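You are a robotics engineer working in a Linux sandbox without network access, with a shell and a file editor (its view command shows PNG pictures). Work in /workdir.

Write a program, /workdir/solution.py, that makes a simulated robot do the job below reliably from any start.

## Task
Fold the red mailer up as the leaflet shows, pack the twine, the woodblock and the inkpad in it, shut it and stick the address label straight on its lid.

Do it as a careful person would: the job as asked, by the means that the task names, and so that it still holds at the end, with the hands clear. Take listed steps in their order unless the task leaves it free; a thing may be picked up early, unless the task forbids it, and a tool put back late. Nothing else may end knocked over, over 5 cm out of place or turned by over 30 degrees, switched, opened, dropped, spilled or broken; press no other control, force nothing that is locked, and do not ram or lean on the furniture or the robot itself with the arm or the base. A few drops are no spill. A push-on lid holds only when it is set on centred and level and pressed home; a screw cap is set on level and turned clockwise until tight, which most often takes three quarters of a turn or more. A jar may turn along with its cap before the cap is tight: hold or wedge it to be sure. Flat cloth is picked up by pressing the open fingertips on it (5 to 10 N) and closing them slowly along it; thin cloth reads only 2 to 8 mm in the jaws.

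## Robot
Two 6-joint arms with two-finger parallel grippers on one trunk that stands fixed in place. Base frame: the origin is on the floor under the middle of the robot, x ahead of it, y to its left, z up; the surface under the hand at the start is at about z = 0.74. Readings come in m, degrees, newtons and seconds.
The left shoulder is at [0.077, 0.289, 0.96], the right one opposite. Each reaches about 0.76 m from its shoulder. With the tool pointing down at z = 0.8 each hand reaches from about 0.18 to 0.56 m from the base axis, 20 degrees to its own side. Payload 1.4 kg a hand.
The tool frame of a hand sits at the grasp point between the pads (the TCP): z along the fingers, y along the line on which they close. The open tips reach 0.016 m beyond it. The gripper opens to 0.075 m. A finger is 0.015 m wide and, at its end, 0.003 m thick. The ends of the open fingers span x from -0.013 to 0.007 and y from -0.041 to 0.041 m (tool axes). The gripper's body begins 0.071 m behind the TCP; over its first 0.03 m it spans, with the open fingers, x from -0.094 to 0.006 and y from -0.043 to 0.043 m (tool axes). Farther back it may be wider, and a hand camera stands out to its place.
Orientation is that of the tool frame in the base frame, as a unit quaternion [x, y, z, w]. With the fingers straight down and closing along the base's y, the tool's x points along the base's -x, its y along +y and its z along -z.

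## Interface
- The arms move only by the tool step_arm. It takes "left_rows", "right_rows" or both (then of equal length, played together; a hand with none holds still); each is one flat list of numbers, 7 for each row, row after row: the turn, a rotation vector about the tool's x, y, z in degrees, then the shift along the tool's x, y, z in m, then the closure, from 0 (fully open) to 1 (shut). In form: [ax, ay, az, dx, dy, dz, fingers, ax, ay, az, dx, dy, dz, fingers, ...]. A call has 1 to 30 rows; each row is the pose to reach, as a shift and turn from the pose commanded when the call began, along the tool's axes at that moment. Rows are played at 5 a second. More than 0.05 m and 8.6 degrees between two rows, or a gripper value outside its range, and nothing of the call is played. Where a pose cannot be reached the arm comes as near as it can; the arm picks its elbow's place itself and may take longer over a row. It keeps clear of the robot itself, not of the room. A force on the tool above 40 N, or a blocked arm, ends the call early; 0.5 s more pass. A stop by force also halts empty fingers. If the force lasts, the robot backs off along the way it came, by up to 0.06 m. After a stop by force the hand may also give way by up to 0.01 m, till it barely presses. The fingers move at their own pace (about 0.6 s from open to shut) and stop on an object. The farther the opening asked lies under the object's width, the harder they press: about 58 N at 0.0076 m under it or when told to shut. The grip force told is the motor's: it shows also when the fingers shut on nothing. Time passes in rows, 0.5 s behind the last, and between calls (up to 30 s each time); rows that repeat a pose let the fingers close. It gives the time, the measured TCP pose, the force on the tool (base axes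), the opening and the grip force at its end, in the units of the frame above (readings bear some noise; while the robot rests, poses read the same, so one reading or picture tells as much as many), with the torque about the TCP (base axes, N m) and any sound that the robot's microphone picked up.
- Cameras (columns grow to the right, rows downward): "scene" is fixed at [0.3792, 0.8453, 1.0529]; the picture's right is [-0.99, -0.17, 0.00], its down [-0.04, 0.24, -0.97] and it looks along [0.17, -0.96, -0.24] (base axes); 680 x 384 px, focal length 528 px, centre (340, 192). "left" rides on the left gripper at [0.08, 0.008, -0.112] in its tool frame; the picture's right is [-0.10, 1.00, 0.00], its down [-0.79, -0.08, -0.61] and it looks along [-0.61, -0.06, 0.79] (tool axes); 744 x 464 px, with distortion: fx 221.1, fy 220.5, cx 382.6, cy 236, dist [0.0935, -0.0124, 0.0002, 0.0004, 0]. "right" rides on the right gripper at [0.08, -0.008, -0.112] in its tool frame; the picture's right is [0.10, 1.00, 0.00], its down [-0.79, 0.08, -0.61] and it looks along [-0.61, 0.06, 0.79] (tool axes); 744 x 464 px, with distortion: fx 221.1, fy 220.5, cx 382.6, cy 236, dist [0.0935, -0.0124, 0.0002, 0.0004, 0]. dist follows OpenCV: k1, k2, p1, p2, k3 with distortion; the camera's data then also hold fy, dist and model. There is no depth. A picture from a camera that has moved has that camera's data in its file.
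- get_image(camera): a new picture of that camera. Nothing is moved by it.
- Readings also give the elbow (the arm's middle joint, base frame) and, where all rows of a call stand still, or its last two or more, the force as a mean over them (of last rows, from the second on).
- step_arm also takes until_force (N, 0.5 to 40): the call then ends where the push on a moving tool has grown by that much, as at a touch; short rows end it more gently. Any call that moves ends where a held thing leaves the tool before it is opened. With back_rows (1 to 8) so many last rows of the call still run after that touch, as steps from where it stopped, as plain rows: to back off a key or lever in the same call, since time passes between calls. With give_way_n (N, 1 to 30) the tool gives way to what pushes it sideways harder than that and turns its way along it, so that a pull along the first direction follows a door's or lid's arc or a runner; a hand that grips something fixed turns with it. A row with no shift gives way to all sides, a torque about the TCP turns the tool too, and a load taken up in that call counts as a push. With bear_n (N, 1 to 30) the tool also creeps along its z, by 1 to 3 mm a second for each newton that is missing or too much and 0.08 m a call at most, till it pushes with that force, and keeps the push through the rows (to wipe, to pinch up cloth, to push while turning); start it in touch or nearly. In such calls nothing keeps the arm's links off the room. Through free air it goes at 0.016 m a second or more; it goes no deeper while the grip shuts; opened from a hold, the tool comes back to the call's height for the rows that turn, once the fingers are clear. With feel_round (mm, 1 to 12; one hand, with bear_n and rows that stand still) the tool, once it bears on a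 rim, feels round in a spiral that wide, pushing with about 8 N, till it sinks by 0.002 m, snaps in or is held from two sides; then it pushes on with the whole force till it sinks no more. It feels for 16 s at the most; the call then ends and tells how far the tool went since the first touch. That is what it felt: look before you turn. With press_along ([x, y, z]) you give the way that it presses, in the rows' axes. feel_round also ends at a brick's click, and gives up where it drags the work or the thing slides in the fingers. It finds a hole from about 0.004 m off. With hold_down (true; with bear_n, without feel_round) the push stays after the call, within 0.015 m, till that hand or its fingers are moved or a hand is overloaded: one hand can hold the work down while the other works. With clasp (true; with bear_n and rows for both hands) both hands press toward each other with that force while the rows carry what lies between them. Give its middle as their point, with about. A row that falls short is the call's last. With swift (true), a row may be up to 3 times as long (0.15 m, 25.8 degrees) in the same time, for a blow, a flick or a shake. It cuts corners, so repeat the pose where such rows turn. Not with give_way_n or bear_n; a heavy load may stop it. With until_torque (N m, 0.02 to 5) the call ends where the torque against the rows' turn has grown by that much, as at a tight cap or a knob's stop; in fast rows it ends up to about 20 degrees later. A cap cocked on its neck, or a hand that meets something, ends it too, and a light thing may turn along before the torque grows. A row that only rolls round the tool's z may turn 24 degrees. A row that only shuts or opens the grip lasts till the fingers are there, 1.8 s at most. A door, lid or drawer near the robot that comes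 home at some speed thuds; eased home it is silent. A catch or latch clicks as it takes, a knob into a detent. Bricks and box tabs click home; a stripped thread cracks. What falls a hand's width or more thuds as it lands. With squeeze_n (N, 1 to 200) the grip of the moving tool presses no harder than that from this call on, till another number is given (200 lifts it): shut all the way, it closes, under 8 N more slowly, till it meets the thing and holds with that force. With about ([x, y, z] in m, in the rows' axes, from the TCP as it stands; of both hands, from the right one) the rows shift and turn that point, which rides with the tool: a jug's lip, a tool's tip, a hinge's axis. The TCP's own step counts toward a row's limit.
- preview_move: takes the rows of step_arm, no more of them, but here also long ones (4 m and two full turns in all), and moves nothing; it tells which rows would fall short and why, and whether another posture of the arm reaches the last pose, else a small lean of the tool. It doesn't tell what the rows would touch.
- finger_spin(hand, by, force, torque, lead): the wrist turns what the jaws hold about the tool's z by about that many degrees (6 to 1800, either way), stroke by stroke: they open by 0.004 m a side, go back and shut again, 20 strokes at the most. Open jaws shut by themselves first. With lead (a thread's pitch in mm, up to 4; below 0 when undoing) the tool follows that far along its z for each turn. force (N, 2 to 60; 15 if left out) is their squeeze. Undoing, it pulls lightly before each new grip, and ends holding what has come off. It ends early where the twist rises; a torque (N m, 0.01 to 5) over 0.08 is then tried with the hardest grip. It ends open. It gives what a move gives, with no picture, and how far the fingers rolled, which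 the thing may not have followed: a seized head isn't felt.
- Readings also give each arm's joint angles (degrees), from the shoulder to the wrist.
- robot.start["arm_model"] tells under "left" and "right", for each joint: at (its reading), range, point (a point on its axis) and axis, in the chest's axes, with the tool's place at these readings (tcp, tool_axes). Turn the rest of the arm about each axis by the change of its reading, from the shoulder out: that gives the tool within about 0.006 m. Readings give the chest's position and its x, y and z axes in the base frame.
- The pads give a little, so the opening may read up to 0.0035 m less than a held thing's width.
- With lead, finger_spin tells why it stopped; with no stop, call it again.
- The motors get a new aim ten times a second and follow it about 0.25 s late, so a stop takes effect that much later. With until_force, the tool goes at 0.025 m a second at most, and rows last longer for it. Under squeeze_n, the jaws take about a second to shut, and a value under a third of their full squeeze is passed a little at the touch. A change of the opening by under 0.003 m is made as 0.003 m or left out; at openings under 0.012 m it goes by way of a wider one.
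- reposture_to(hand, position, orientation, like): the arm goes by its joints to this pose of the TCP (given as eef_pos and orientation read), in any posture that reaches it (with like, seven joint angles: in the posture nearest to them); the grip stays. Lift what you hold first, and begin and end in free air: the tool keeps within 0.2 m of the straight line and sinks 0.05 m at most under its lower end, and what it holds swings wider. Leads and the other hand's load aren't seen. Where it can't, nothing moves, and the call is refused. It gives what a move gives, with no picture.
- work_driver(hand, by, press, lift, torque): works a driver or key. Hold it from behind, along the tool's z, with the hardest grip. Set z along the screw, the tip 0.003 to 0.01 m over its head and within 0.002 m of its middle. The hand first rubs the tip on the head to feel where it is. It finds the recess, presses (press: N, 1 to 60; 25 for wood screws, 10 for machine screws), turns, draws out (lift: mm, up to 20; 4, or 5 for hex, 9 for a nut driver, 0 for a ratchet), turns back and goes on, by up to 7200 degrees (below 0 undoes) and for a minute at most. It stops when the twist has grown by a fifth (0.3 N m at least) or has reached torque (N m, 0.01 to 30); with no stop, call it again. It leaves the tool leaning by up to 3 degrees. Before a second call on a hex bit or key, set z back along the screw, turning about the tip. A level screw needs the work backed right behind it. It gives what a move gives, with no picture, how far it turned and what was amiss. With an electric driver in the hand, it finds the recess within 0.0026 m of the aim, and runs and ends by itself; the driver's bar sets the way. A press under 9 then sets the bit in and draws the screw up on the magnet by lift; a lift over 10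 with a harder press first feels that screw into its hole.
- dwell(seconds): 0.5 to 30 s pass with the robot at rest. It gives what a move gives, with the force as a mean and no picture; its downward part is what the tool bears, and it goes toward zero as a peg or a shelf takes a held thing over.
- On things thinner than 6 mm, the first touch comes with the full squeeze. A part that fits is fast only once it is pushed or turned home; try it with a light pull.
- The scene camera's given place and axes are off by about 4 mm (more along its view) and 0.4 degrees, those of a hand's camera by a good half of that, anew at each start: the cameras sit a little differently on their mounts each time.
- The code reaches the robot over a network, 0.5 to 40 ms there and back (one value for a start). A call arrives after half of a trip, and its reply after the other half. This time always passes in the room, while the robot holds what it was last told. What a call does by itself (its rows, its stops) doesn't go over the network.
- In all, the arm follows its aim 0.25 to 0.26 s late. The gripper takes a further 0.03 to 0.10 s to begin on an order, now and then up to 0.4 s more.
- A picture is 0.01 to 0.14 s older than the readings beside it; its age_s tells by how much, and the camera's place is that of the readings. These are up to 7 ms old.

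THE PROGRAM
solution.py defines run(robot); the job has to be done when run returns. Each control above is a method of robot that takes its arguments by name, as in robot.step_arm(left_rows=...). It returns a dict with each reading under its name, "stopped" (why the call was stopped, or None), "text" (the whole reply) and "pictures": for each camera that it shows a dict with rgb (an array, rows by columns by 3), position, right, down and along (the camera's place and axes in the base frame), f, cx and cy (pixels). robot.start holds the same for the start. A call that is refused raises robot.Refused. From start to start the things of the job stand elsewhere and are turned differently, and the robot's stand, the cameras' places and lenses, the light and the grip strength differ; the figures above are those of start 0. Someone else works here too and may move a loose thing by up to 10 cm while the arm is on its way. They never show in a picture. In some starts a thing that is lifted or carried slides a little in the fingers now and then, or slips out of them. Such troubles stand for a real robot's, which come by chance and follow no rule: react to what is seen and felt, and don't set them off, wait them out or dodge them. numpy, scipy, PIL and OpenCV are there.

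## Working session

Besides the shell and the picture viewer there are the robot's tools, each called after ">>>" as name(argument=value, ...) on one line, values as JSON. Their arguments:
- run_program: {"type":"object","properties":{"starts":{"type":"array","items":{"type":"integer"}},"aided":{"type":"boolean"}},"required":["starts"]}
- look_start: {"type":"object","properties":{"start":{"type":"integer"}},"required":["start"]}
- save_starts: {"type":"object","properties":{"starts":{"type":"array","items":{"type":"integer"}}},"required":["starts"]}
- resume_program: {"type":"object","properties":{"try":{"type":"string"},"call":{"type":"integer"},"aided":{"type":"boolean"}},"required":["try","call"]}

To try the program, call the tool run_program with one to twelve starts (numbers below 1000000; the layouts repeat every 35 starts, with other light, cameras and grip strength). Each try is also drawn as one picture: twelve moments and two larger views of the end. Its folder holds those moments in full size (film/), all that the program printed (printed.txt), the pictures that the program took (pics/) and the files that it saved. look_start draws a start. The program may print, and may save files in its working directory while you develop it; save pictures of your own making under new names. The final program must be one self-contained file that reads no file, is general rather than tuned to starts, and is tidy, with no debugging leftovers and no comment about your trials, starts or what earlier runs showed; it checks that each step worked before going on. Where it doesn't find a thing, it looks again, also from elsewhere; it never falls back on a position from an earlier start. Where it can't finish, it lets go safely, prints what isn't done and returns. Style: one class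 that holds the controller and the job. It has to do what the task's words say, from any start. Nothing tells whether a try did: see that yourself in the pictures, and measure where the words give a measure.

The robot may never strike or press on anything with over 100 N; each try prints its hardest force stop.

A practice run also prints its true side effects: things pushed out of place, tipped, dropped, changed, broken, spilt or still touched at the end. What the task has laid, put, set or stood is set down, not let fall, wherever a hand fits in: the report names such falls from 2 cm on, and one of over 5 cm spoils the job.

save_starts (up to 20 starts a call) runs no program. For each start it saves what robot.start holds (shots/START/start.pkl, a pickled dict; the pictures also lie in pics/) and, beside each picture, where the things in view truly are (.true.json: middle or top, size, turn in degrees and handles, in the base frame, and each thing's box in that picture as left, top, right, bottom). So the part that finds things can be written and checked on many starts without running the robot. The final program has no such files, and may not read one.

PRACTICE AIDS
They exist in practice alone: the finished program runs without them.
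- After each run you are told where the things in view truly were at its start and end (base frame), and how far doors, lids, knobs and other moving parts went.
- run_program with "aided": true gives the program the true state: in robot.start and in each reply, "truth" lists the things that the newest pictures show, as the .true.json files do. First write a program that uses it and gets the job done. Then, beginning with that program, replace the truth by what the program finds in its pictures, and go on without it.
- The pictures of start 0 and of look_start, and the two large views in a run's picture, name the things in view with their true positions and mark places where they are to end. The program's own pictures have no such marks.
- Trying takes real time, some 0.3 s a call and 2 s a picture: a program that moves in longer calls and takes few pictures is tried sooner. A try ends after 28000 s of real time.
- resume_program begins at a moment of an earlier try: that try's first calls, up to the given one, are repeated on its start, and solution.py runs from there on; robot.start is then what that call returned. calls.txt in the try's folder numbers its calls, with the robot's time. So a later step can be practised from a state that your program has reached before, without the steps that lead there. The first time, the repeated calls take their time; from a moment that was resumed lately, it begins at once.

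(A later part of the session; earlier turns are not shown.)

```bash
cd /workdir; ls -R runs/003_start2 | head -80; cat runs/003_start2/calls.txt; cut -c1-700 runs/003_start2/printed.txt | grep -v -e '^left_' -e '^chest' -e elbow -e '^right_grip' -e '^right_fing' -e '^right_mom' | head -120
```

```text
runs/003_start2:
calls.txt
film
film.png
pics
printed.txt
solution.py

runs/003_start2/film:
00_0s.png
01_0s.png
02_5s.png
03_5s.png
04_9s.png
05_9s.png
06_16s.png
07_16s.png
08_16s.png
09_16s.png
10_17s.png
11_17s.png

runs/003_start2/pics:
000_left.json
000_left.png
000_right.json
000_right.png
000_scene.json
000_scene.png
003_right.json
003_right.png
006_right.json
006_right.png
008_right.json
008_right.png
010_right.json
010_right.png
011_scene.json
011_scene.png
013_right.json
013_right.png
017_right.json
017_right.png
020_right.json
020_right.png
021_scene.json
021_scene.png
1 2.2 s step_arm
2 4.1 s step_arm
3 4.1 s get_image
4 5.5 s step_arm
5 5.5 s get_image
6 6.8 s step_arm
7 6.9 s get_image
8 8.5 s step_arm
9 8.5 s get_image
10 8.6 s get_image
11 11.1 s step_arm
12 11.1 s get_image
13 11.2 s preview_move
14 12.0 s reposture_to
15 13.3 s step_arm
16 13.3 s get_image
17 15.5 s step_arm
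18 15.6 s get_image
19 15.6 s get_image
20 17.1 s dwell
['Refused', 'start']
16
time_s: 2.2
right_eef_pos: [0.3187, -0.1027, 0.9557]
right_orientation: [-0.003, 1.0, 0.0, 0.002]
right_contact_force: [-1.7, -0.6, -0.6]
right_joint angles: [33.2, 19.5, 0.0, 87.1, 73.1, 90.1, 32.9]
left joints allow a turn about the tool's z of: [100.0, -140.0]
time_s: 4.1
right_eef_pos: [0.4717, -0.0669, 0.9814]
right_orientation: [-0.003, 0.993, 0.006, 0.121]
right_contact_force: [-2.7, -1.0, -1.1]
right_joint angles: [29.2, 52.0, 0.0, 27.5, 87.9, 96.2, 28.2]
right hand out of reach, approached as far as the arm can: row 7 (row 7: joint 4 at its end (1 is at the shoulder); short by 0.028 m and 2.0 degrees)
right joints allow a turn about the tool's z of: [90.0, 0.0]
1.1324326992034912 dict_keys(['stopped', 'text', 'taken', 'truth', 'pictures']) taken [{'name': 'red mailer', 'centre': [0.356, -0.052, 0.741], 'size': [0.176, 0.113, 0.003], 'yaw': -87.0, 'tilt': 0, 'foot_top_z': [0.74, 0.743]}, {'name': 'twine', 'centre': [0.532, 0.299, 0.749], 'size': [0.047, 0.047, 0.018], 'yaw': 71.0, 'tilt': 0, 'foot_top_z': [0.74, 0.758]}, {'name': 'red mailer inside', 'top': [0.36, -0.052, 0.743], 'size': [0.132, 0.086], 'yaw': -87.0}, {'name': 'woodblock', 'centre': [0.648, 0.156, 0.749], 'size': [0.05, 0.036, 0.018], 'yaw': -138.0, 'tilt': 0, 'foot_top_z': [0.74, 0.758]}, {'name': 'inkpad', 'centre': [0.417, 0.219, 0.749], 'size': [0.034, 0.034, 0.018], 'yaw': -46.
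time_s: 5.5
right_eef_pos: [0.5426, -0.1175, 0.993]
right_orientation: [-0.001, 0.928, 0.005, 0.373]
right_contact_force: [5.7, 3.3, 1.3]
right_joint angles: [24.4, 26.3, 0.0, 76.8, 35.5, 106.1, 18.1]
right joints allow a turn about the tool's z of: [100.0, -140.0]
time_s: 6.8
right_eef_pos: [0.6054, -0.1887, 1.0069]
right_orientation: [0.003, 0.911, 0.003, 0.413]
right_contact_force: [-6.8, -1.3, -2.0]
right_joint angles: [13.8, 31.0, 0.0, 69.9, 31.2, 100.2, 9.6]
right joints allow a turn about the tool's z of: [110.0, -130.0]
time_s: 8.5
right_eef_pos: [0.6045, -0.0467, 1.0077]
right_orientation: [-0.003, 0.911, 0.006, 0.413]
right_contact_force: [6.8, 5.4, 2.6]
right_joint angles: [29.3, 48.8, 0.0, 39.2, 46.8, 110.9, 20.1]
right joints allow a turn about the tool's z of: [100.0, -140.0]
time_s: 11.1
right_eef_pos: [0.3785, -0.0691, 0.8517]
right_orientation: [-0.002, 1.0, 0.002, -0.007]
right_contact_force: [1.8, 0.8, 0.7]
right_joint angles: [32.3, 40.1, 0.0, 79.9, 60.6, 89.4, 32.1]
right joints allow a turn about the tool's z of: [80.0, -150.0]
{'stopped': None, 'text': 'right hand would fall short: row 1 (row 1: joint 4 at its end (1 is at the shoulder); short by 0.199 m and 0.0 degrees; no clear posture reaches the last pose from here)', 'right hand would fall short': 'row 1 (row 1: joint 4 at its end (1 is at the shoulder); short by 0.199 m and 0.0 degrees; no clear posture reaches the last pose from here)', 'truth': [{'name': 'red mailer', 'centre': [0.356, -0.052, 0.741], 'size': [0.176, 0.113, 0.003], 'yaw': -87.0, 'tilt': 0, 'foot_top_z': [0.74, 0.743]}, {'name': 'twine', 'centre': [0.532, 0.299, 0.749], 'size': [0.047, 0.047, 0.018], 'yaw': 71.0, 'tilt': 0, 'foot_top_z': [0.74, 0.758]}, {'name': 'red mailer inside', 'top': 
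time_s: 12.0
right_eef_pos: [0.3998, -0.0509, 0.8008]
right_orientation: [-0.003, 1.0, 0.002, -0.001]
right_contact_force: [-3.2, -2.5, 1.3]
right_joint angles: [32.9, 49.8, 0.0, 74.7, 55.4, 89.7, 32.6]
time_s: 13.3
right_eef_pos: [0.4006, -0.0496, 0.8009]
right_orientation: [0.0, 1.0, 0.0, 0.0]
right_contact_force: [-0.2, -0.3, 0.4]
right_mean force: [-1.87, -1.35, 0.82]
right_joint angles: [33.1, 50.1, 0.0, 74.2, 55.7, 90.0, 33.1]
right joints allow a turn about the tool's z of: [80.0, -150.0]
time_s: 15.5
right_eef_pos: [0.4001, -0.0501, 0.7712]
right_orientation: [0.001, 1.0, -0.001, -0.001]
right_contact_force: [-3.4, -3.0, -0.1]
right_joint angles: [33.1, 52.9, 0.0, 76.2, 51.0, 90.0, 33.1]
right joints allow a turn about the tool's z of: [80.0, -150.0]
stopped in row 8 (right hand): the force on the tool changed by as much as was asked; the commanded pose now lies on the row's line, as far along as the tool got
[{'name': 'red mailer', 'centre': [0.356, -0.052, 0.741], 'size': [0.176, 0.113, 0.003], 'yaw': -87.0, 'tilt': 0, 'foot_top_z': [0.74, 0.743]}, {'name': 'twine', 'centre': [0.532, 0.299, 0.749], 'size': [0.047, 0.047, 0.018], 'yaw': 71.0, 'tilt': 0, 'foot_top_z': [0.74, 0.758]}, {'name': 'red mailer inside', 'top': [0.36, -0.052, 0.743], 'size': [0.132, 0.086], 'yaw': -87.0}, {'name': 'woodblock', 'centre': [0.648, 0.156, 0.749], 'size': [0.05, 0.036, 0.018], 'yaw': -138.0, 'tilt': 0, 'foot_top_z': [0.74, 0.758]}, {'name': 'inkpad', 'centre': [0.417, 0.219, 0.749], 'size': [0.034, 0.034, 0.018], 'yaw': -46.0, 'tilt': 0, 'foot_top_z': [0.74, 0.758]}, {'name': 'address label', 'centre': [0.485
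time_s: 17.1
right_eef_pos: [0.4003, -0.05, 0.7714]
right_orientation: [0.001, 1.0, 0.0, -0.001]
right_contact_force: [-1.5, -1.7, -1.0]
right_mean force: [-1.15, -0.9, -0.09]
right_joint angles: [33.1, 52.9, 0.0, 76.2, 51.0, 90.0, 33.1]
```

```bash
cd /workdir; cat > tools/sheet.py <<'E'
import sys
from PIL import Image, ImageDraw
# usage: sheet.py out cols scale files...
out,cols,sc=sys.argv[1],int(sys.argv[2]),float(sys.argv[3]); fs=sys.argv[4:]
ims=[]
for f in fs:
    crop=None
    if ':' in f: f,c=f.split(':'); crop=[int(x) for x in c.split(',')]
    m=Image.open(f).convert('RGB')
    if crop: m=m.crop(crop)
    m=m.resize((int(m.width*sc),int(m.height*sc)),Image.LANCZOS)
    ImageDraw.Draw(m).text((3,3),f.split('/')[-1],fill=(0,255,0))
    ims.append(m)
w=max(m.width for m in ims);h=max(m.height for m in ims)
W=Image.new('RGB',(w*cols,h*((len(ims)+cols-1)//cols)))
for i,m in enumerate(ims): W.paste(m,((i%cols)*w,(i//cols)*h))
W.save(out,quality=92)
E
P=runs/003_start2/pics; python3 tools/sheet.py view/a.jpg 2 1 $P/008_right.png $P/010_right.png $P/013_right.png $P/017_right.png $P/020_right.png $P/021_scene.png
```

```text
(no output)
```

View /workdir/view/a.jpg

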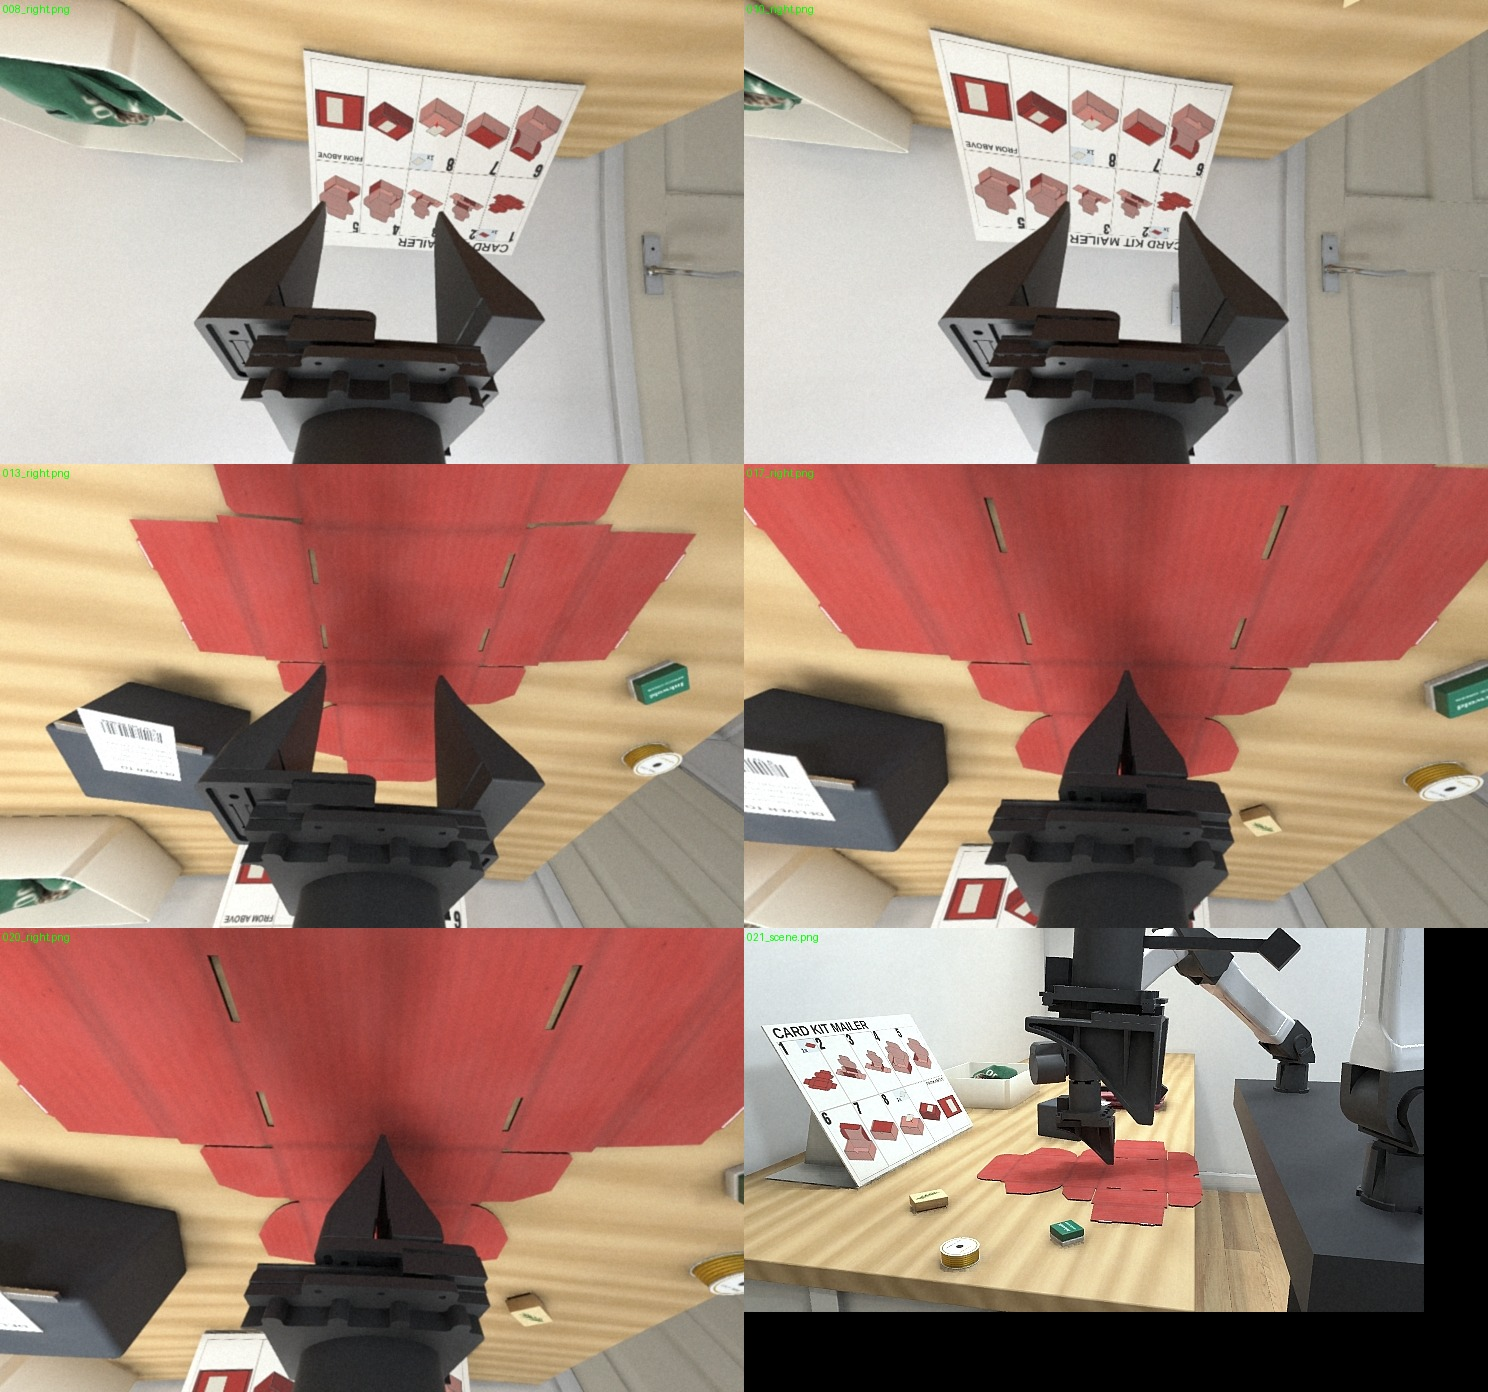

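```bash
cd /workdir; python3 - <<'E'
import cv2,numpy as np
a=cv2.imread('runs/003_start2/pics/010_right.png')
src=np.float32([[457,254],[233,241],[187,28],[487,84]])
dst=np.float32([[0,0],[1400,0],[1400,900],[0,900]])
o=cv2.warpPerspective(a,cv2.getPerspectiveTransform(src,dst),(1400,900),flags=cv2.INTER_CUBIC)
cv2.imwrite('view/a.jpg',o)
E
python3 tools/sheet.py view/b.jpg 2 4 shots/25/pics/000_scene.png:420,40,660,270 shots/19/pics/000_scene.png:0,45,250,265
```

```text
(no output)
```

View /workdir/view/a.jpg

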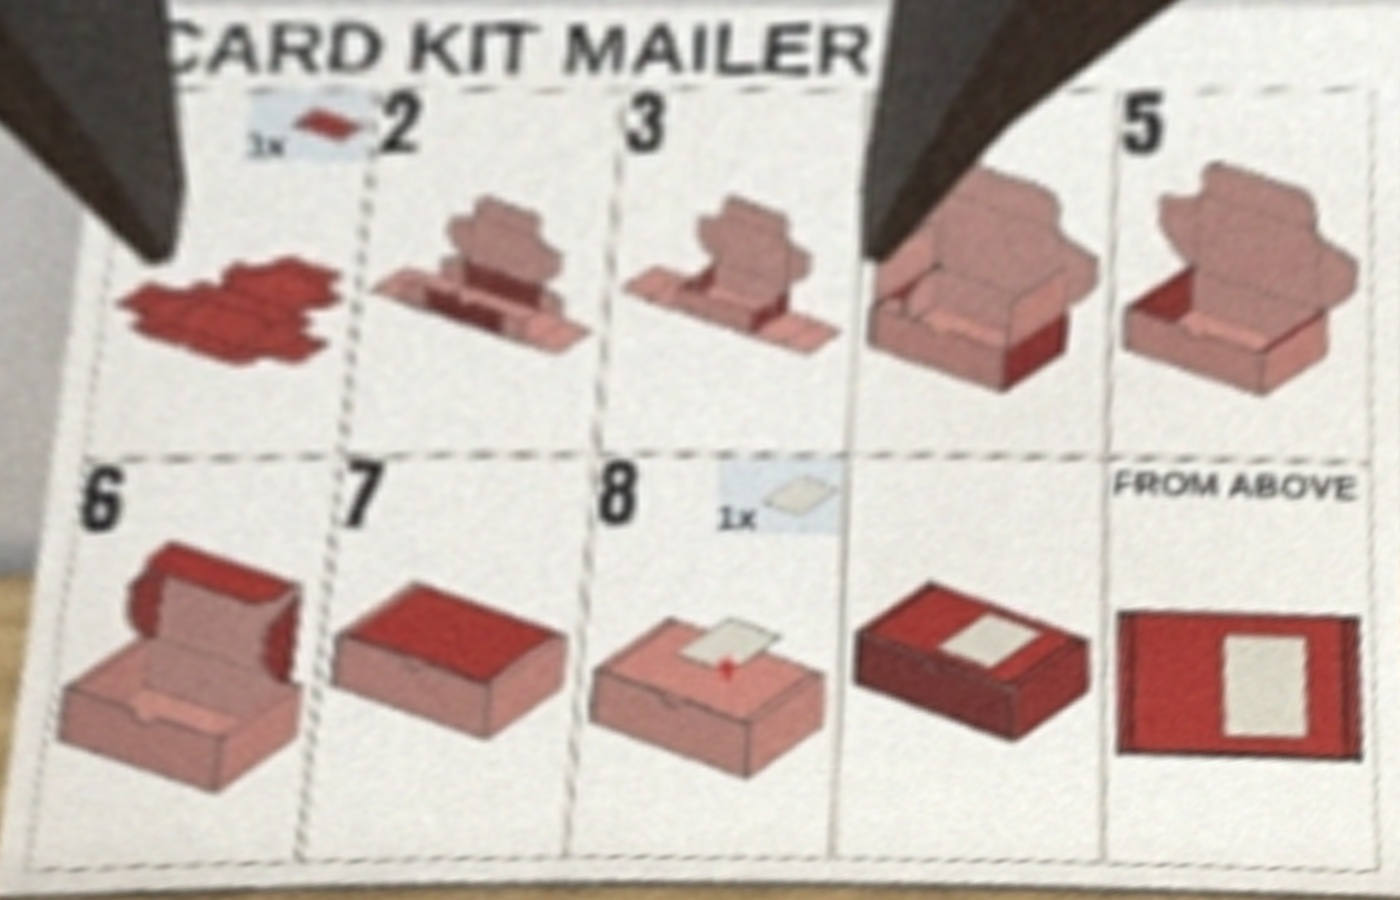

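View /workdir/view/b.jpg

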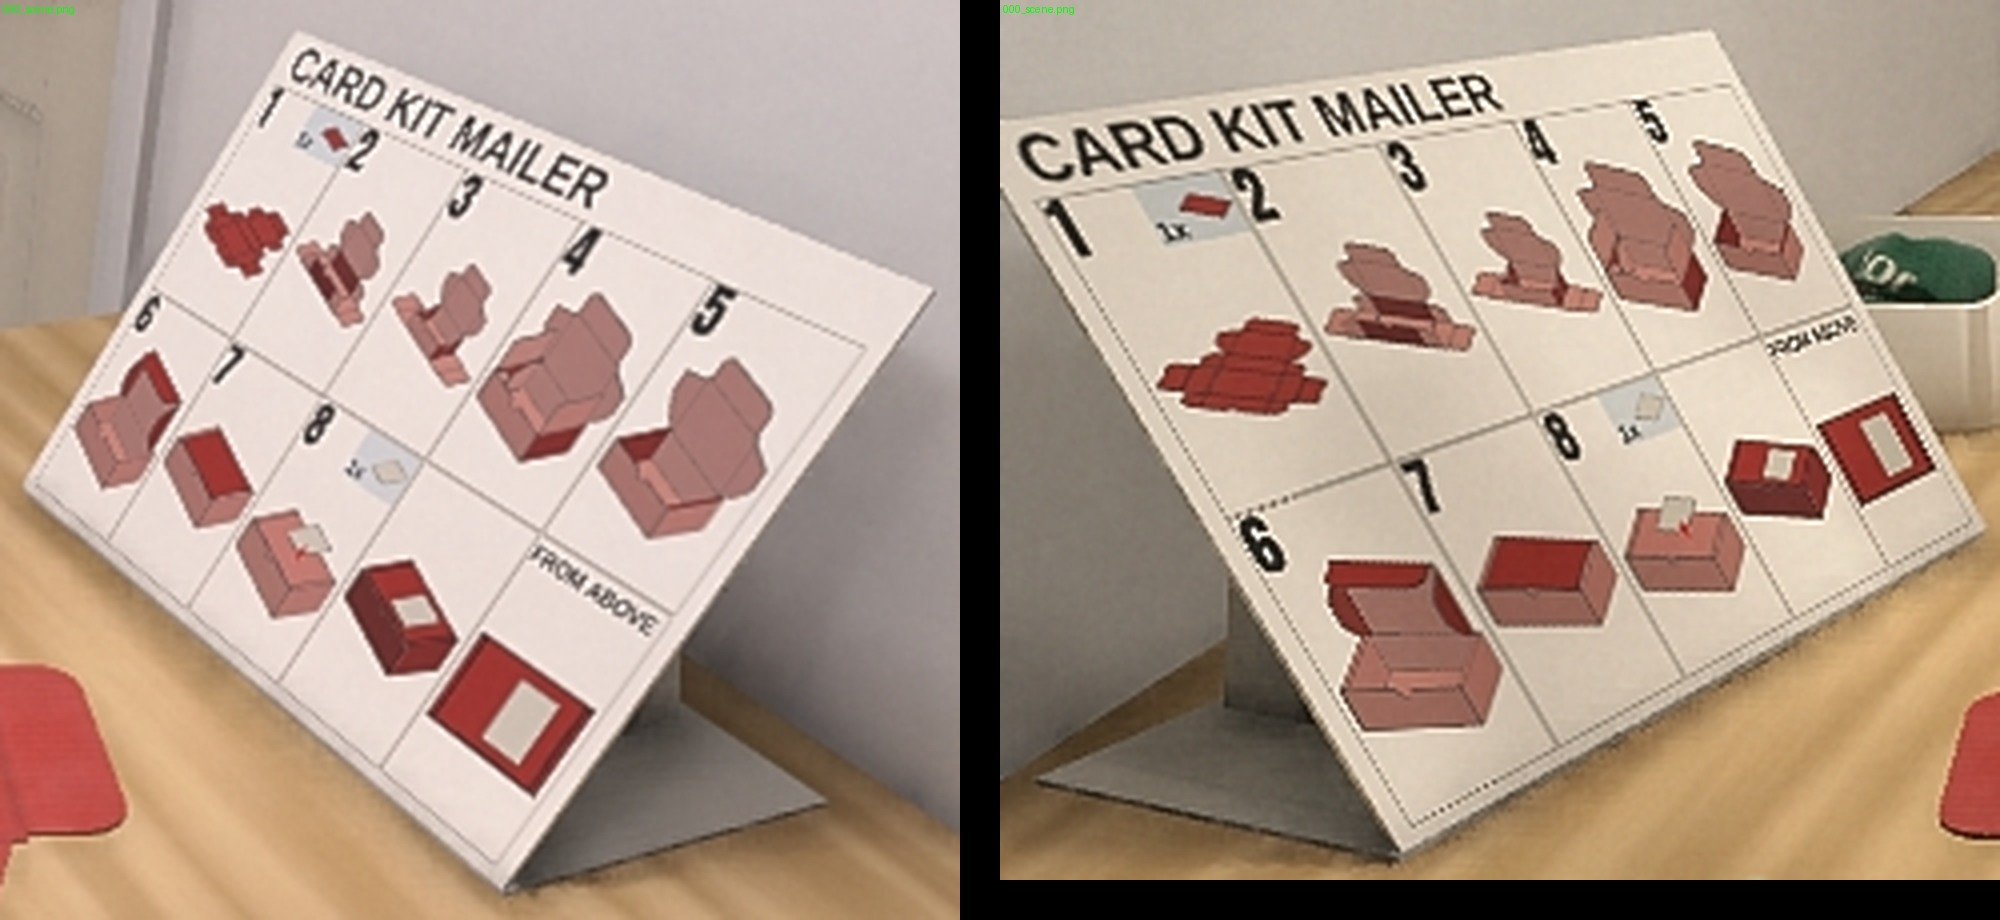

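```bash
cd /workdir; grep -a '^GO' runs/003_start2/printed.txt | cut -c1-80; grep -a -o 'dt [0-9.]*' runs/003_start2/printed.txt; head -c 1500 runs/003_start2/printed.txt; pip list 2>/dev/null; which gcc g++ cc
```

```text
GO left [0.3  0.4  0.98] dt 3.673577070236206 ['stopped', 'text', 'time_s', 'lef
GO right [ 0.55 -0.05  1.  ] dt 3.9360055923461914 ['stopped', 'text', 'time_s',
GO right [ 0.62 -0.1   1.02] dt 2.352391004562378 ['stopped', 'text', 'time_s', 
GO right [ 0.68 -0.17  1.04] dt 2.7901828289031982 ['stopped', 'text', 'time_s',
GO right [ 0.68 -0.03  1.04] dt 2.506369113922119 ['stopped', 'text', 'time_s', 
GO right [ 0.47 -0.05  0.86] dt 5.54971718788147 ['stopped', 'text', 'time_s', '
GO right [ 0.4  -0.05  0.8 ] dt 2.2689049243927 ['stopped', 'text', 'time_s', 'l
GO right [ 0.4  -0.05  0.73] dt 3.0000293254852295 ['stopped', 'text', 'time_s',
dt 3.673577070236206
dt 3.9360055923461914
dt 2.352391004562378
dt 2.7901828289031982
dt 2.506369113922119
dt 5.54971718788147
dt 2.2689049243927
dt 3.0000293254852295
['Refused', 'start']
16
GO left [0.3  0.4  0.98] dt 3.673577070236206 ['stopped', 'text', 'time_s', 'left_eef_pos', 'left_orientation', 'left_contact_force', 'left_moment', 'left_finger_gap', 'left_grip_force', 'left_joint angles', 'left_elbow', 'right_eef_pos', 'right_orientation', 'right_contact_force', 'right_moment', 'right_finger_gap', 'right_grip_force', 'right_joint angles', 'right_elbow', "left joints allow a turn about the tool's z of", 'chest position', 'chest axes', 'truth', 'pictures'] []
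time_s: 2.2
left_eef_pos: [0.2999, 0.4006, 0.9765]
left_orientation: [-0.001, 1.0, 0.004, -0.004]
left_contact_force: [1.0, -0.2, 1.7]
left_moment: [0.02, 0.0, 0.02]
left_finger_gap: 0.075
left_grip_force: 0.1
left_joint angles: [-19.2, 6.5, 0.0, 98.5, 75.1, 90.6, -19.1]
left_elbow: [0.107, 0.3159, 1.2218]
right_eef_pos: [0.3187, -0.1027, 0.9557]
right_orientation: [-0.003, 1.0, 0.0, 0.002]
right_contact_force: [-1.7, -0.6, -0.6]
right_moment: [-0.05, 0.0, 0.02]
right_finger_gap: 0.075
right_grip_force: 0.1
right_joint angles: [33.2, 19.5, 0.0, 87.1, 73.1, 90.1, 32.9]
right_elbow: [0.151, -0.2411, 1.2091]
left joints allow a turn about the tool's z of: [100.0, -140.0]
chest position: [-0.0, -0.0001, 0.9601]
chest axes: [[1.0, 0.0, 0.0], [0.0, 1.0, 0.0], [0.0, 0.0, 1.0]]
GO right [ 0.55 -0.05  1.  ] dt 3.9360055923461914 ['stopped', 'text', 'time_s', 'left_eef_pos', 'left_orientation', 'left_contact_force', 'left_moment', 'left_finger_gap', 'left_grip_force', 'left_joint angles', which: no gcc in (/usr/local/sbin:/usr/local/bin:/usr/sbin:/usr/bin:/sbin:/bin)
which: no g++ in (/usr/local/sbin:/usr/local/bin:/usr/sbin:/usr/bin:/sbin:/bin)
which: no cc in (/usr/local/sbin:/usr/local/bin:/usr/sbin:/usr/bin:/sbin:/bin)
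```

>>> save_starts(starts=[35,37,42,72,107])

```text
shots/35: start.pkl, pics/000_scene.true.json, pics/000_right.true.json, pics/000_left.true.json
shots/37: start.pkl, pics/000_scene.true.json, pics/000_right.true.json, pics/000_left.true.json
shots/42: start.pkl, pics/000_scene.true.json, pics/000_right.true.json, pics/000_left.true.json
shots/72: start.pkl, pics/000_scene.true.json, pics/000_right.true.json, pics/000_left.true.json
shots/107: start.pkl, pics/000_scene.true.json, pics/000_right.true.json, pics/000_left.true.json
```

```bash
cd /workdir; python3 - <<'E'
import json,pickle,numpy as np,importlib.metadata as m
print([(d.name,d.version) for d in m.distributions()])
for s in [0,35,2,37,72,107,7,42]:
    T={}
    for c in ['scene','right','left']:
        for t in json.load(open(f'shots/{s}/pics/000_{c}.true.json'))['things']: T[t['name']]=t
    st=pickle.load(open(f'shots/{s}/start.pkl','rb'))
    f=lambda n: '%s %5.3f %5.3f %4d'%(n[:3],*T[n]['centre'][:2],T[n]['yaw'])
    print(s,'|'.join(f(n) for n in ['red mailer','twine','address label']),st['pictures']['scene']['position'],st['left_eef_pos'],{k:st['pictures']['left'][k] for k in ['f','cx','cy','dist']})
E
```

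```text
[('opencv-python-headless', '4.12.0.88'), ('PyOpenGL', '3.1.10'), ('scipy', '1.16.1'), ('pillow', '12.3.0'), ('fsspec', '2024.12.0'), ('numpy', '2.3.5'), ('absl-py', '2.2.2'), ('glfw', '2.10.0'), ('mujoco', '3.10.0'), ('etils', '1.12.0'), ('typing_extensions', '4.15.0'), ('importlib_resources', '6.4.4'), ('zipp', '3.21.0')]
0 red 0.474 -0.103  -37|twi 0.672 0.295   90|add 0.399 -0.369  -76 [0.3792 0.8453 1.0529] [0.316, 0.1101, 0.955] {'f': 221.1, 'cx': 382.6, 'cy': 236.0, 'dist': array([ 0.0935, -0.0124,  0.0002,  0.0004,  0.    ])}
35 red 0.474 -0.104  -37|twi 0.673 0.295   90|add 0.399 -0.369  -76 [-0.0453 -0.7447  1.116 ] [0.2555, 0.4706, 0.9795] {'f': 221.1, 'cx': 382.6, 'cy': 236.0, 'dist': array([ 0.0935, -0.0124,  0.0002,  0.0004,  0.    ])}
2 red 0.356 -0.052  -87|twi 0.532 0.299   71|add 0.485 -0.290 -107 [0.2682 0.8435 1.0645] [0.2862, 0.1718, 1.0251] {'f': 221.1, 'cx': 382.6, 'cy': 236.0, 'dist': array([ 0.0935, -0.0124,  0.0002,  0.0004,  0.    ])}
37 red 0.356 -0.052  -87|twi 0.532 0.299   71|add 0.485 -0.290 -107 [0.3954 0.8605 1.0646] [0.3778, 0.2164, 0.9561] {'f': 221.1, 'cx': 382.6, 'cy': 236.0, 'dist': array([ 0.0935, -0.0124,  0.0002,  0.0004,  0.    ])}
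72 red 0.356 -0.052  -87|twi 0.532 0.299   71|add 0.485 -0.290 -107 [0.2472 0.8383 1.0672] [0.2843, 0.1753, 1.0092] {'f': 221.1, 'cx': 382.6, 'cy': 236.0, 'dist': array([ 0.0935, -0.0124,  0.0002,  0.0004,  0.    ])}
107 red 0.356 -0.052  -87|twi 0.532 0.299   71|add 0.485 -0.290 -107 [-0.0416  1.0909  1.1843] [0.3684, 0.2353, 0.9558] {'f': 221.1, 'cx': 382.6, 'cy': 236.0, 'dist': array([ 0.0935, -0.0124,  0.0002,  0.0004,  0.    ])}
7 red 0.518 -0.200   38|twi 0.707 0.089  -27|add 0.680 -0.420 -129 [-0.002  -0.7653  1.0582] [0.35, 0.4903, 0.9544] {'f': 221.1, 'cx': 382.6, 'cy': 236.0, 'dist': array([ 0.0935, -0.0124,  0.0002,  0.0004,  0.    ])}
42 red 0.518 -0.200   38|twi 0.707 0.089  -27|add 0.680 -0.420 -129 [0.2492 1.2582 1.2112] [0.2774, 0.437, 0.9981] {'f': 221.1, 'cx': 382.6, 'cy': 236.0, 'dist': array([ 0.0935, -0.0124,  0.0002,  0.0004,  0.    ])}
```

```bash
cd /workdir; cat > tools/common.py <<'E'
import json,pickle,numpy as np,cv2,glob,os
def truth0(s):
    T={}
    for c in ['scene','right','left']:
        for t in json.load(open(f'/workdir/shots/{s}/pics/000_{c}.true.json'))['things']: T[t['name']]=t
    return T
def start(s): return pickle.load(open(f'/workdir/shots/{s}/start.pkl','rb'))
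def loadpic(f):
    p=json.load(open(f[:-4]+'.json'))
    for k in ('position','right','down','along','dist'):
        if k in p: p[k]=np.array(p[k],float)
    p['rgb']=cv2.imread(f)[:,:,::-1].copy()
    return p
def proj(p,X):
    d=X-p['position']; z=d@p['along']; z=np.where(z>1e-3,z,np.nan); x=d@p['right']/z; y=d@p['down']/z
    if 'dist' in p:
        k1,k2,p1,p2,k3=p['dist']; r=x*x+y*y; r=np.where(r<4.5,r,np.nan); g=1+k1*r+k2*r*r
        x,y=x*g+2*p1*x*y+p2*(r+2*x*x),y*g+p1*(r+2*y*y)+2*p2*x*y
    return np.stack([p['f']*x+p['cx'],p.get('fy',p['f'])*y+p['cy']],-1)
def top(p,x0,x1,y0,y1,res,z=0.742):
    xs=np.arange(x1,x0,-res); ys=np.arange(y1,y0,-res)
    X=np.stack(np.broadcast_arrays(xs[:,None],ys[None],z),-1)
    uv=np.nan_to_num(proj(p,X),nan=-9).astype(np.float32)
    return cv2.remap(p['rgb'],uv[...,0],uv[...,1],cv2.INTER_LINEAR)
E
python3 - <<'E'
import sys; sys.path.insert(0,'tools')
from common import *
ims=[]
res=0.005
for s in range(35):
    st=start(s);T=truth0(s)
    im=top(st['pictures']['scene'],0,1.1,-0.75,0.6,res).copy()
    px=lambda p:(int((0.6-p[1])/res),int((1.1-p[0])/res))
    l=T['address label'];a=np.radians(l['yaw']);R=np.array([[np.cos(a),-np.sin(a)],[np.sin(a),np.cos(a)]])
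    c=np.array(l['centre'][:2])+R@[0,0.0435]
    cv2.polylines(im,[np.array([px(c+R@[i*.06,j*.059]) for i,j in[(1,1),(1,-1),(-1,-1),(-1,1)]])],True,(0,255,255))
    for y in(.3,-.3): cv2.circle(im,px([.06,y]),int(.53/res),(0,0,255))
    cv2.drawMarker(im,px([.4,0]),(255,255,255),0,8)
    cv2.putText(im,str(s),(3,15),0,.6,(0,255,0),2)
    ims.append(im)
W=np.vstack([np.hstack(ims[i*7:i*7+7]) for i in range(5)])
cv2.imwrite('view/a.jpg',W[:,:,::-1])
E
```

```text
(no output)
```

View /workdir/view/a.jpg

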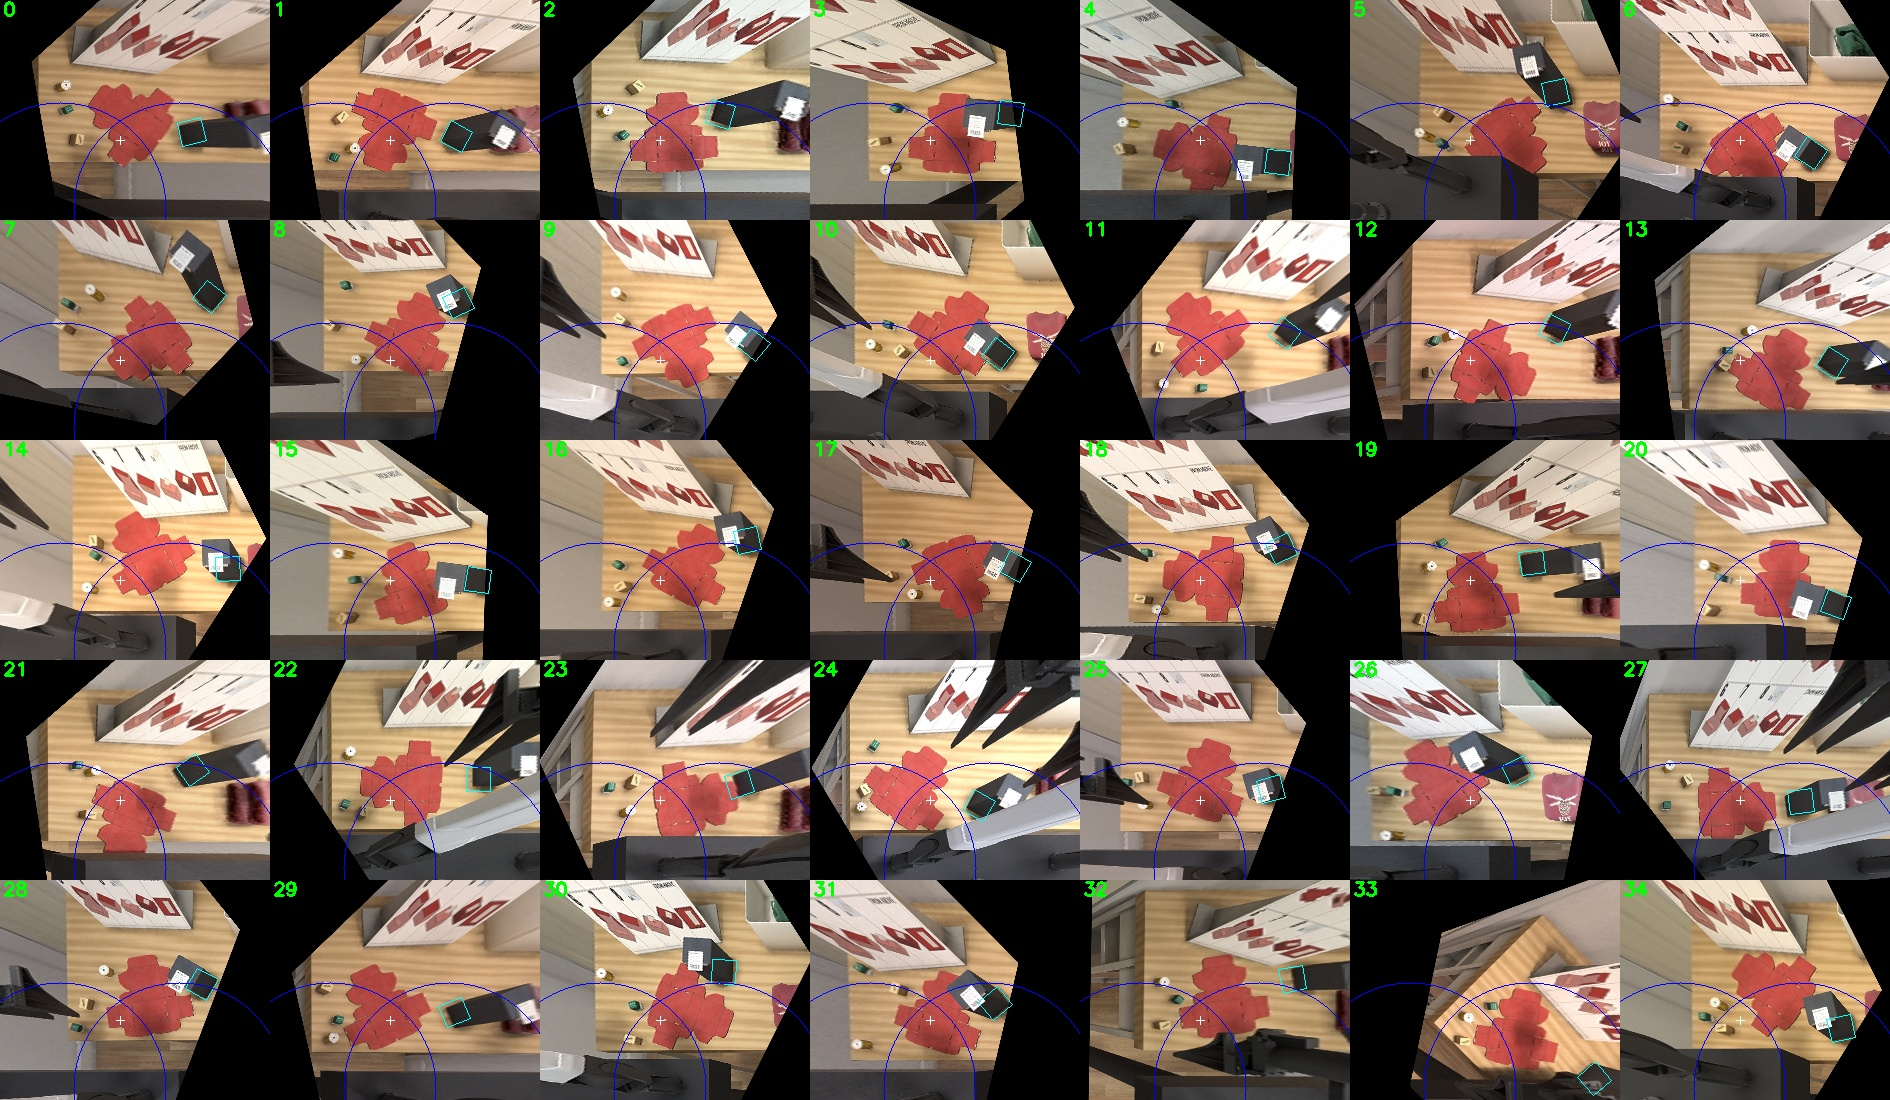

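```bash
cd /workdir; mkdir -p src exp; cat > tools/kin.py <<'E'
import numpy as np
from scipy.spatial.transform import Rotation as Rot
SIDE={'left':1.,'right':-1.}
DOWN=np.diag([-1.,1,-1])
def rot(ax,a): return Rot.from_euler(ax,a,degrees=True).as_matrix()
def fk(h,q,L=(0.02,0.264,0.245,0.06,0.074,0.1665,0.044)):
    s=SIDE[h]
    R=rot('z',-s*q[0]); p=np.array([0.06,0.3*s,0.96])+R@[L[0],0,0]
    R=R@rot('y',q[1]); p=p+R@[0,0,L[1]]
    R=R@rot('y',q[2]); p=p+R@[-L[3],0,L[2]]
    R=R@rot('y',q[3]); p=p+R@[0,0,L[4]]
    R=R@rot('x',-s*(q[4]-90))@rot('z',-s*q[5]); p=p+R@[L[6],0,L[5]]
    return p,R
E
python3 - <<'E'
import sys; sys.path.insert(0,'tools')
from common import *; from kin import *
from scipy.optimize import least_squares
import re
D=[]
for s in range(35):
    st=start(s)
    for h in SIDE:
        m=st['arm_model'][h]; D.append((h,np.delete(m['at'],2),np.array(m['tcp'])+[0,0,.96],np.array(m['tool_axes']).T))
t=open('runs/003_start2/printed.txt').read()
for p,o,q in zip(*[[eval(x) for x in re.findall(r'^right_%s: (.*)$'%k,t,re.M)] for k in ['eef_pos','orientation','joint angles']]):
    D.append(('right',np.delete(q,2),np.array(p),Rot.from_quat(o).as_matrix()))
r=least_squares(lambda L:np.concatenate([fk(h,q,L)[0]-p for h,q,p,R in D]),[0.02,0.264,0.245,0.06,0.074,0.1665,0.044])
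print(r.x,np.abs(r.fun).max(),max(np.abs(fk(h,q)[1]-R).max() for h,q,p,R in D))
for s in range(6):
  st=start(s)
  for h in SIDE:
    R=np.array(st['arm_model'][h]['tool_axes']).T;p=st['pictures'][h]
    print(h,np.round(R.T@(p['position']-st[h+'_eef_pos']),4),np.round(R.T@p['right'],3),np.round(R.T@p['down'],3),np.round(R.T@p['along'],3))
print({(start(s)['pictures']['left']['f'],start(s)['pictures']['right']['f'],start(s)['pictures']['scene']['f']) for s in range(35)})
E
```

```text
[0.02032511 0.26410339 0.2446504  0.05983511 0.07347192 0.166853
 0.04395771] 0.0007590950492241122 0.0020012972125617846
left [ 0.0783  0.0062 -0.1131] [-0.097  0.995  0.001] [-0.787 -0.077 -0.613] [-0.61 -0.06  0.79]
right [ 0.0787 -0.0077 -0.1117] [0.097 0.995 0.001] [-0.786  0.078 -0.613] [-0.61   0.059  0.79 ]
left [ 0.0785  0.0059 -0.1133] [-0.097  0.995  0.001] [-0.787 -0.076 -0.612] [-0.609 -0.06   0.791]
right [ 0.0788 -0.0079 -0.1117] [0.098 0.995 0.001] [-0.787  0.078 -0.612] [-0.609  0.06   0.791]
left [ 0.0801  0.0066 -0.1127] [-0.098  0.995 -0.002] [-0.788 -0.079 -0.611] [-0.609 -0.058  0.792]
right [ 0.0794 -0.0081 -0.1115] [ 0.097  0.995 -0.002] [-0.787  0.075 -0.612] [-0.609  0.061  0.791]
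left [ 0.0784  0.0085 -0.1129] [-0.097  0.995 -0.002] [-0.787 -0.078 -0.612] [-0.61  -0.058  0.791]
right [ 0.0796 -0.0074 -0.1115] [ 0.098  0.995 -0.002] [-0.787  0.076 -0.613] [-0.61   0.061  0.79 ]
left [ 0.0805  0.0072 -0.1128] [-0.098  0.995 -0.001] [-0.788 -0.078 -0.611] [-0.608 -0.059  0.792]
right [ 0.0799 -0.0081 -0.1115] [ 0.097  0.995 -0.001] [-0.788  0.076 -0.611] [-0.608  0.06   0.792]
left [ 0.0809  0.008  -0.1129] [-0.097  0.995 -0.002] [-0.788 -0.078 -0.611] [-0.608 -0.058  0.792]
right [ 0.0794 -0.0085 -0.1119] [ 0.097  0.995 -0.002] [-0.788  0.076 -0.611] [-0.608  0.061  0.791]
{(221.1, 221.1, 519.5), (221.1, 221.1, 521.9), (221.1, 221.1, 527.5), (221.1, 221.1, 501.7)}
```

```bash
cd /workdir; python3 - <<'E'
import sys; sys.path.insert(0,'tools')
from common import *; from kin import *
out=[]
for h in SIDE:
    A=[];I=[]
    for s in list(range(35))+[35,37,42,72,107]:
        st=start(s);R=np.array(st['arm_model'][h]['tool_axes']).T;p=st['pictures'][h]
        A.append(np.r_[R.T@(p['position']-st[h+'_eef_pos']),R.T@p['right'],R.T@p['down'],R.T@p['along']]); I.append(p['rgb'])
    A=np.array(A);print(h,np.round(A.mean(0),4),np.round(A.std(0),4))
    m=np.mean(I,0); out.append(cv2.resize(255*(m[180:420,180:600]/255)**0.6,None,fx=2.3,fy=2.3,interpolation=cv2.INTER_CUBIC))
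cv2.imwrite('view/a.jpg',np.hstack(out)[:,:,::-1])
E
```

```text
left [ 0.0792  0.0079 -0.1129 -0.0974  0.9953  0.     -0.787  -0.077  -0.6121
 -0.6092 -0.0597  0.7908] [0.001  0.0011 0.0002 0.0007 0.0001 0.001  0.0006 0.0008 0.0008 0.0008
 0.0009 0.0006]
right [ 7.950e-02 -7.700e-03 -1.117e-01  9.760e-02  9.952e-01  1.000e-04
 -7.870e-01  7.720e-02 -6.121e-01 -6.092e-01  5.970e-02  7.908e-01] [0.0004 0.0004 0.0002 0.0007 0.0001 0.001  0.0006 0.0008 0.0008 0.0008
 0.0009 0.0006][ WARN:0@0.354] global loadsave.cpp:1063 imwrite_ Unsupported depth image for selected encoder is fallbacked to CV_8U.
```

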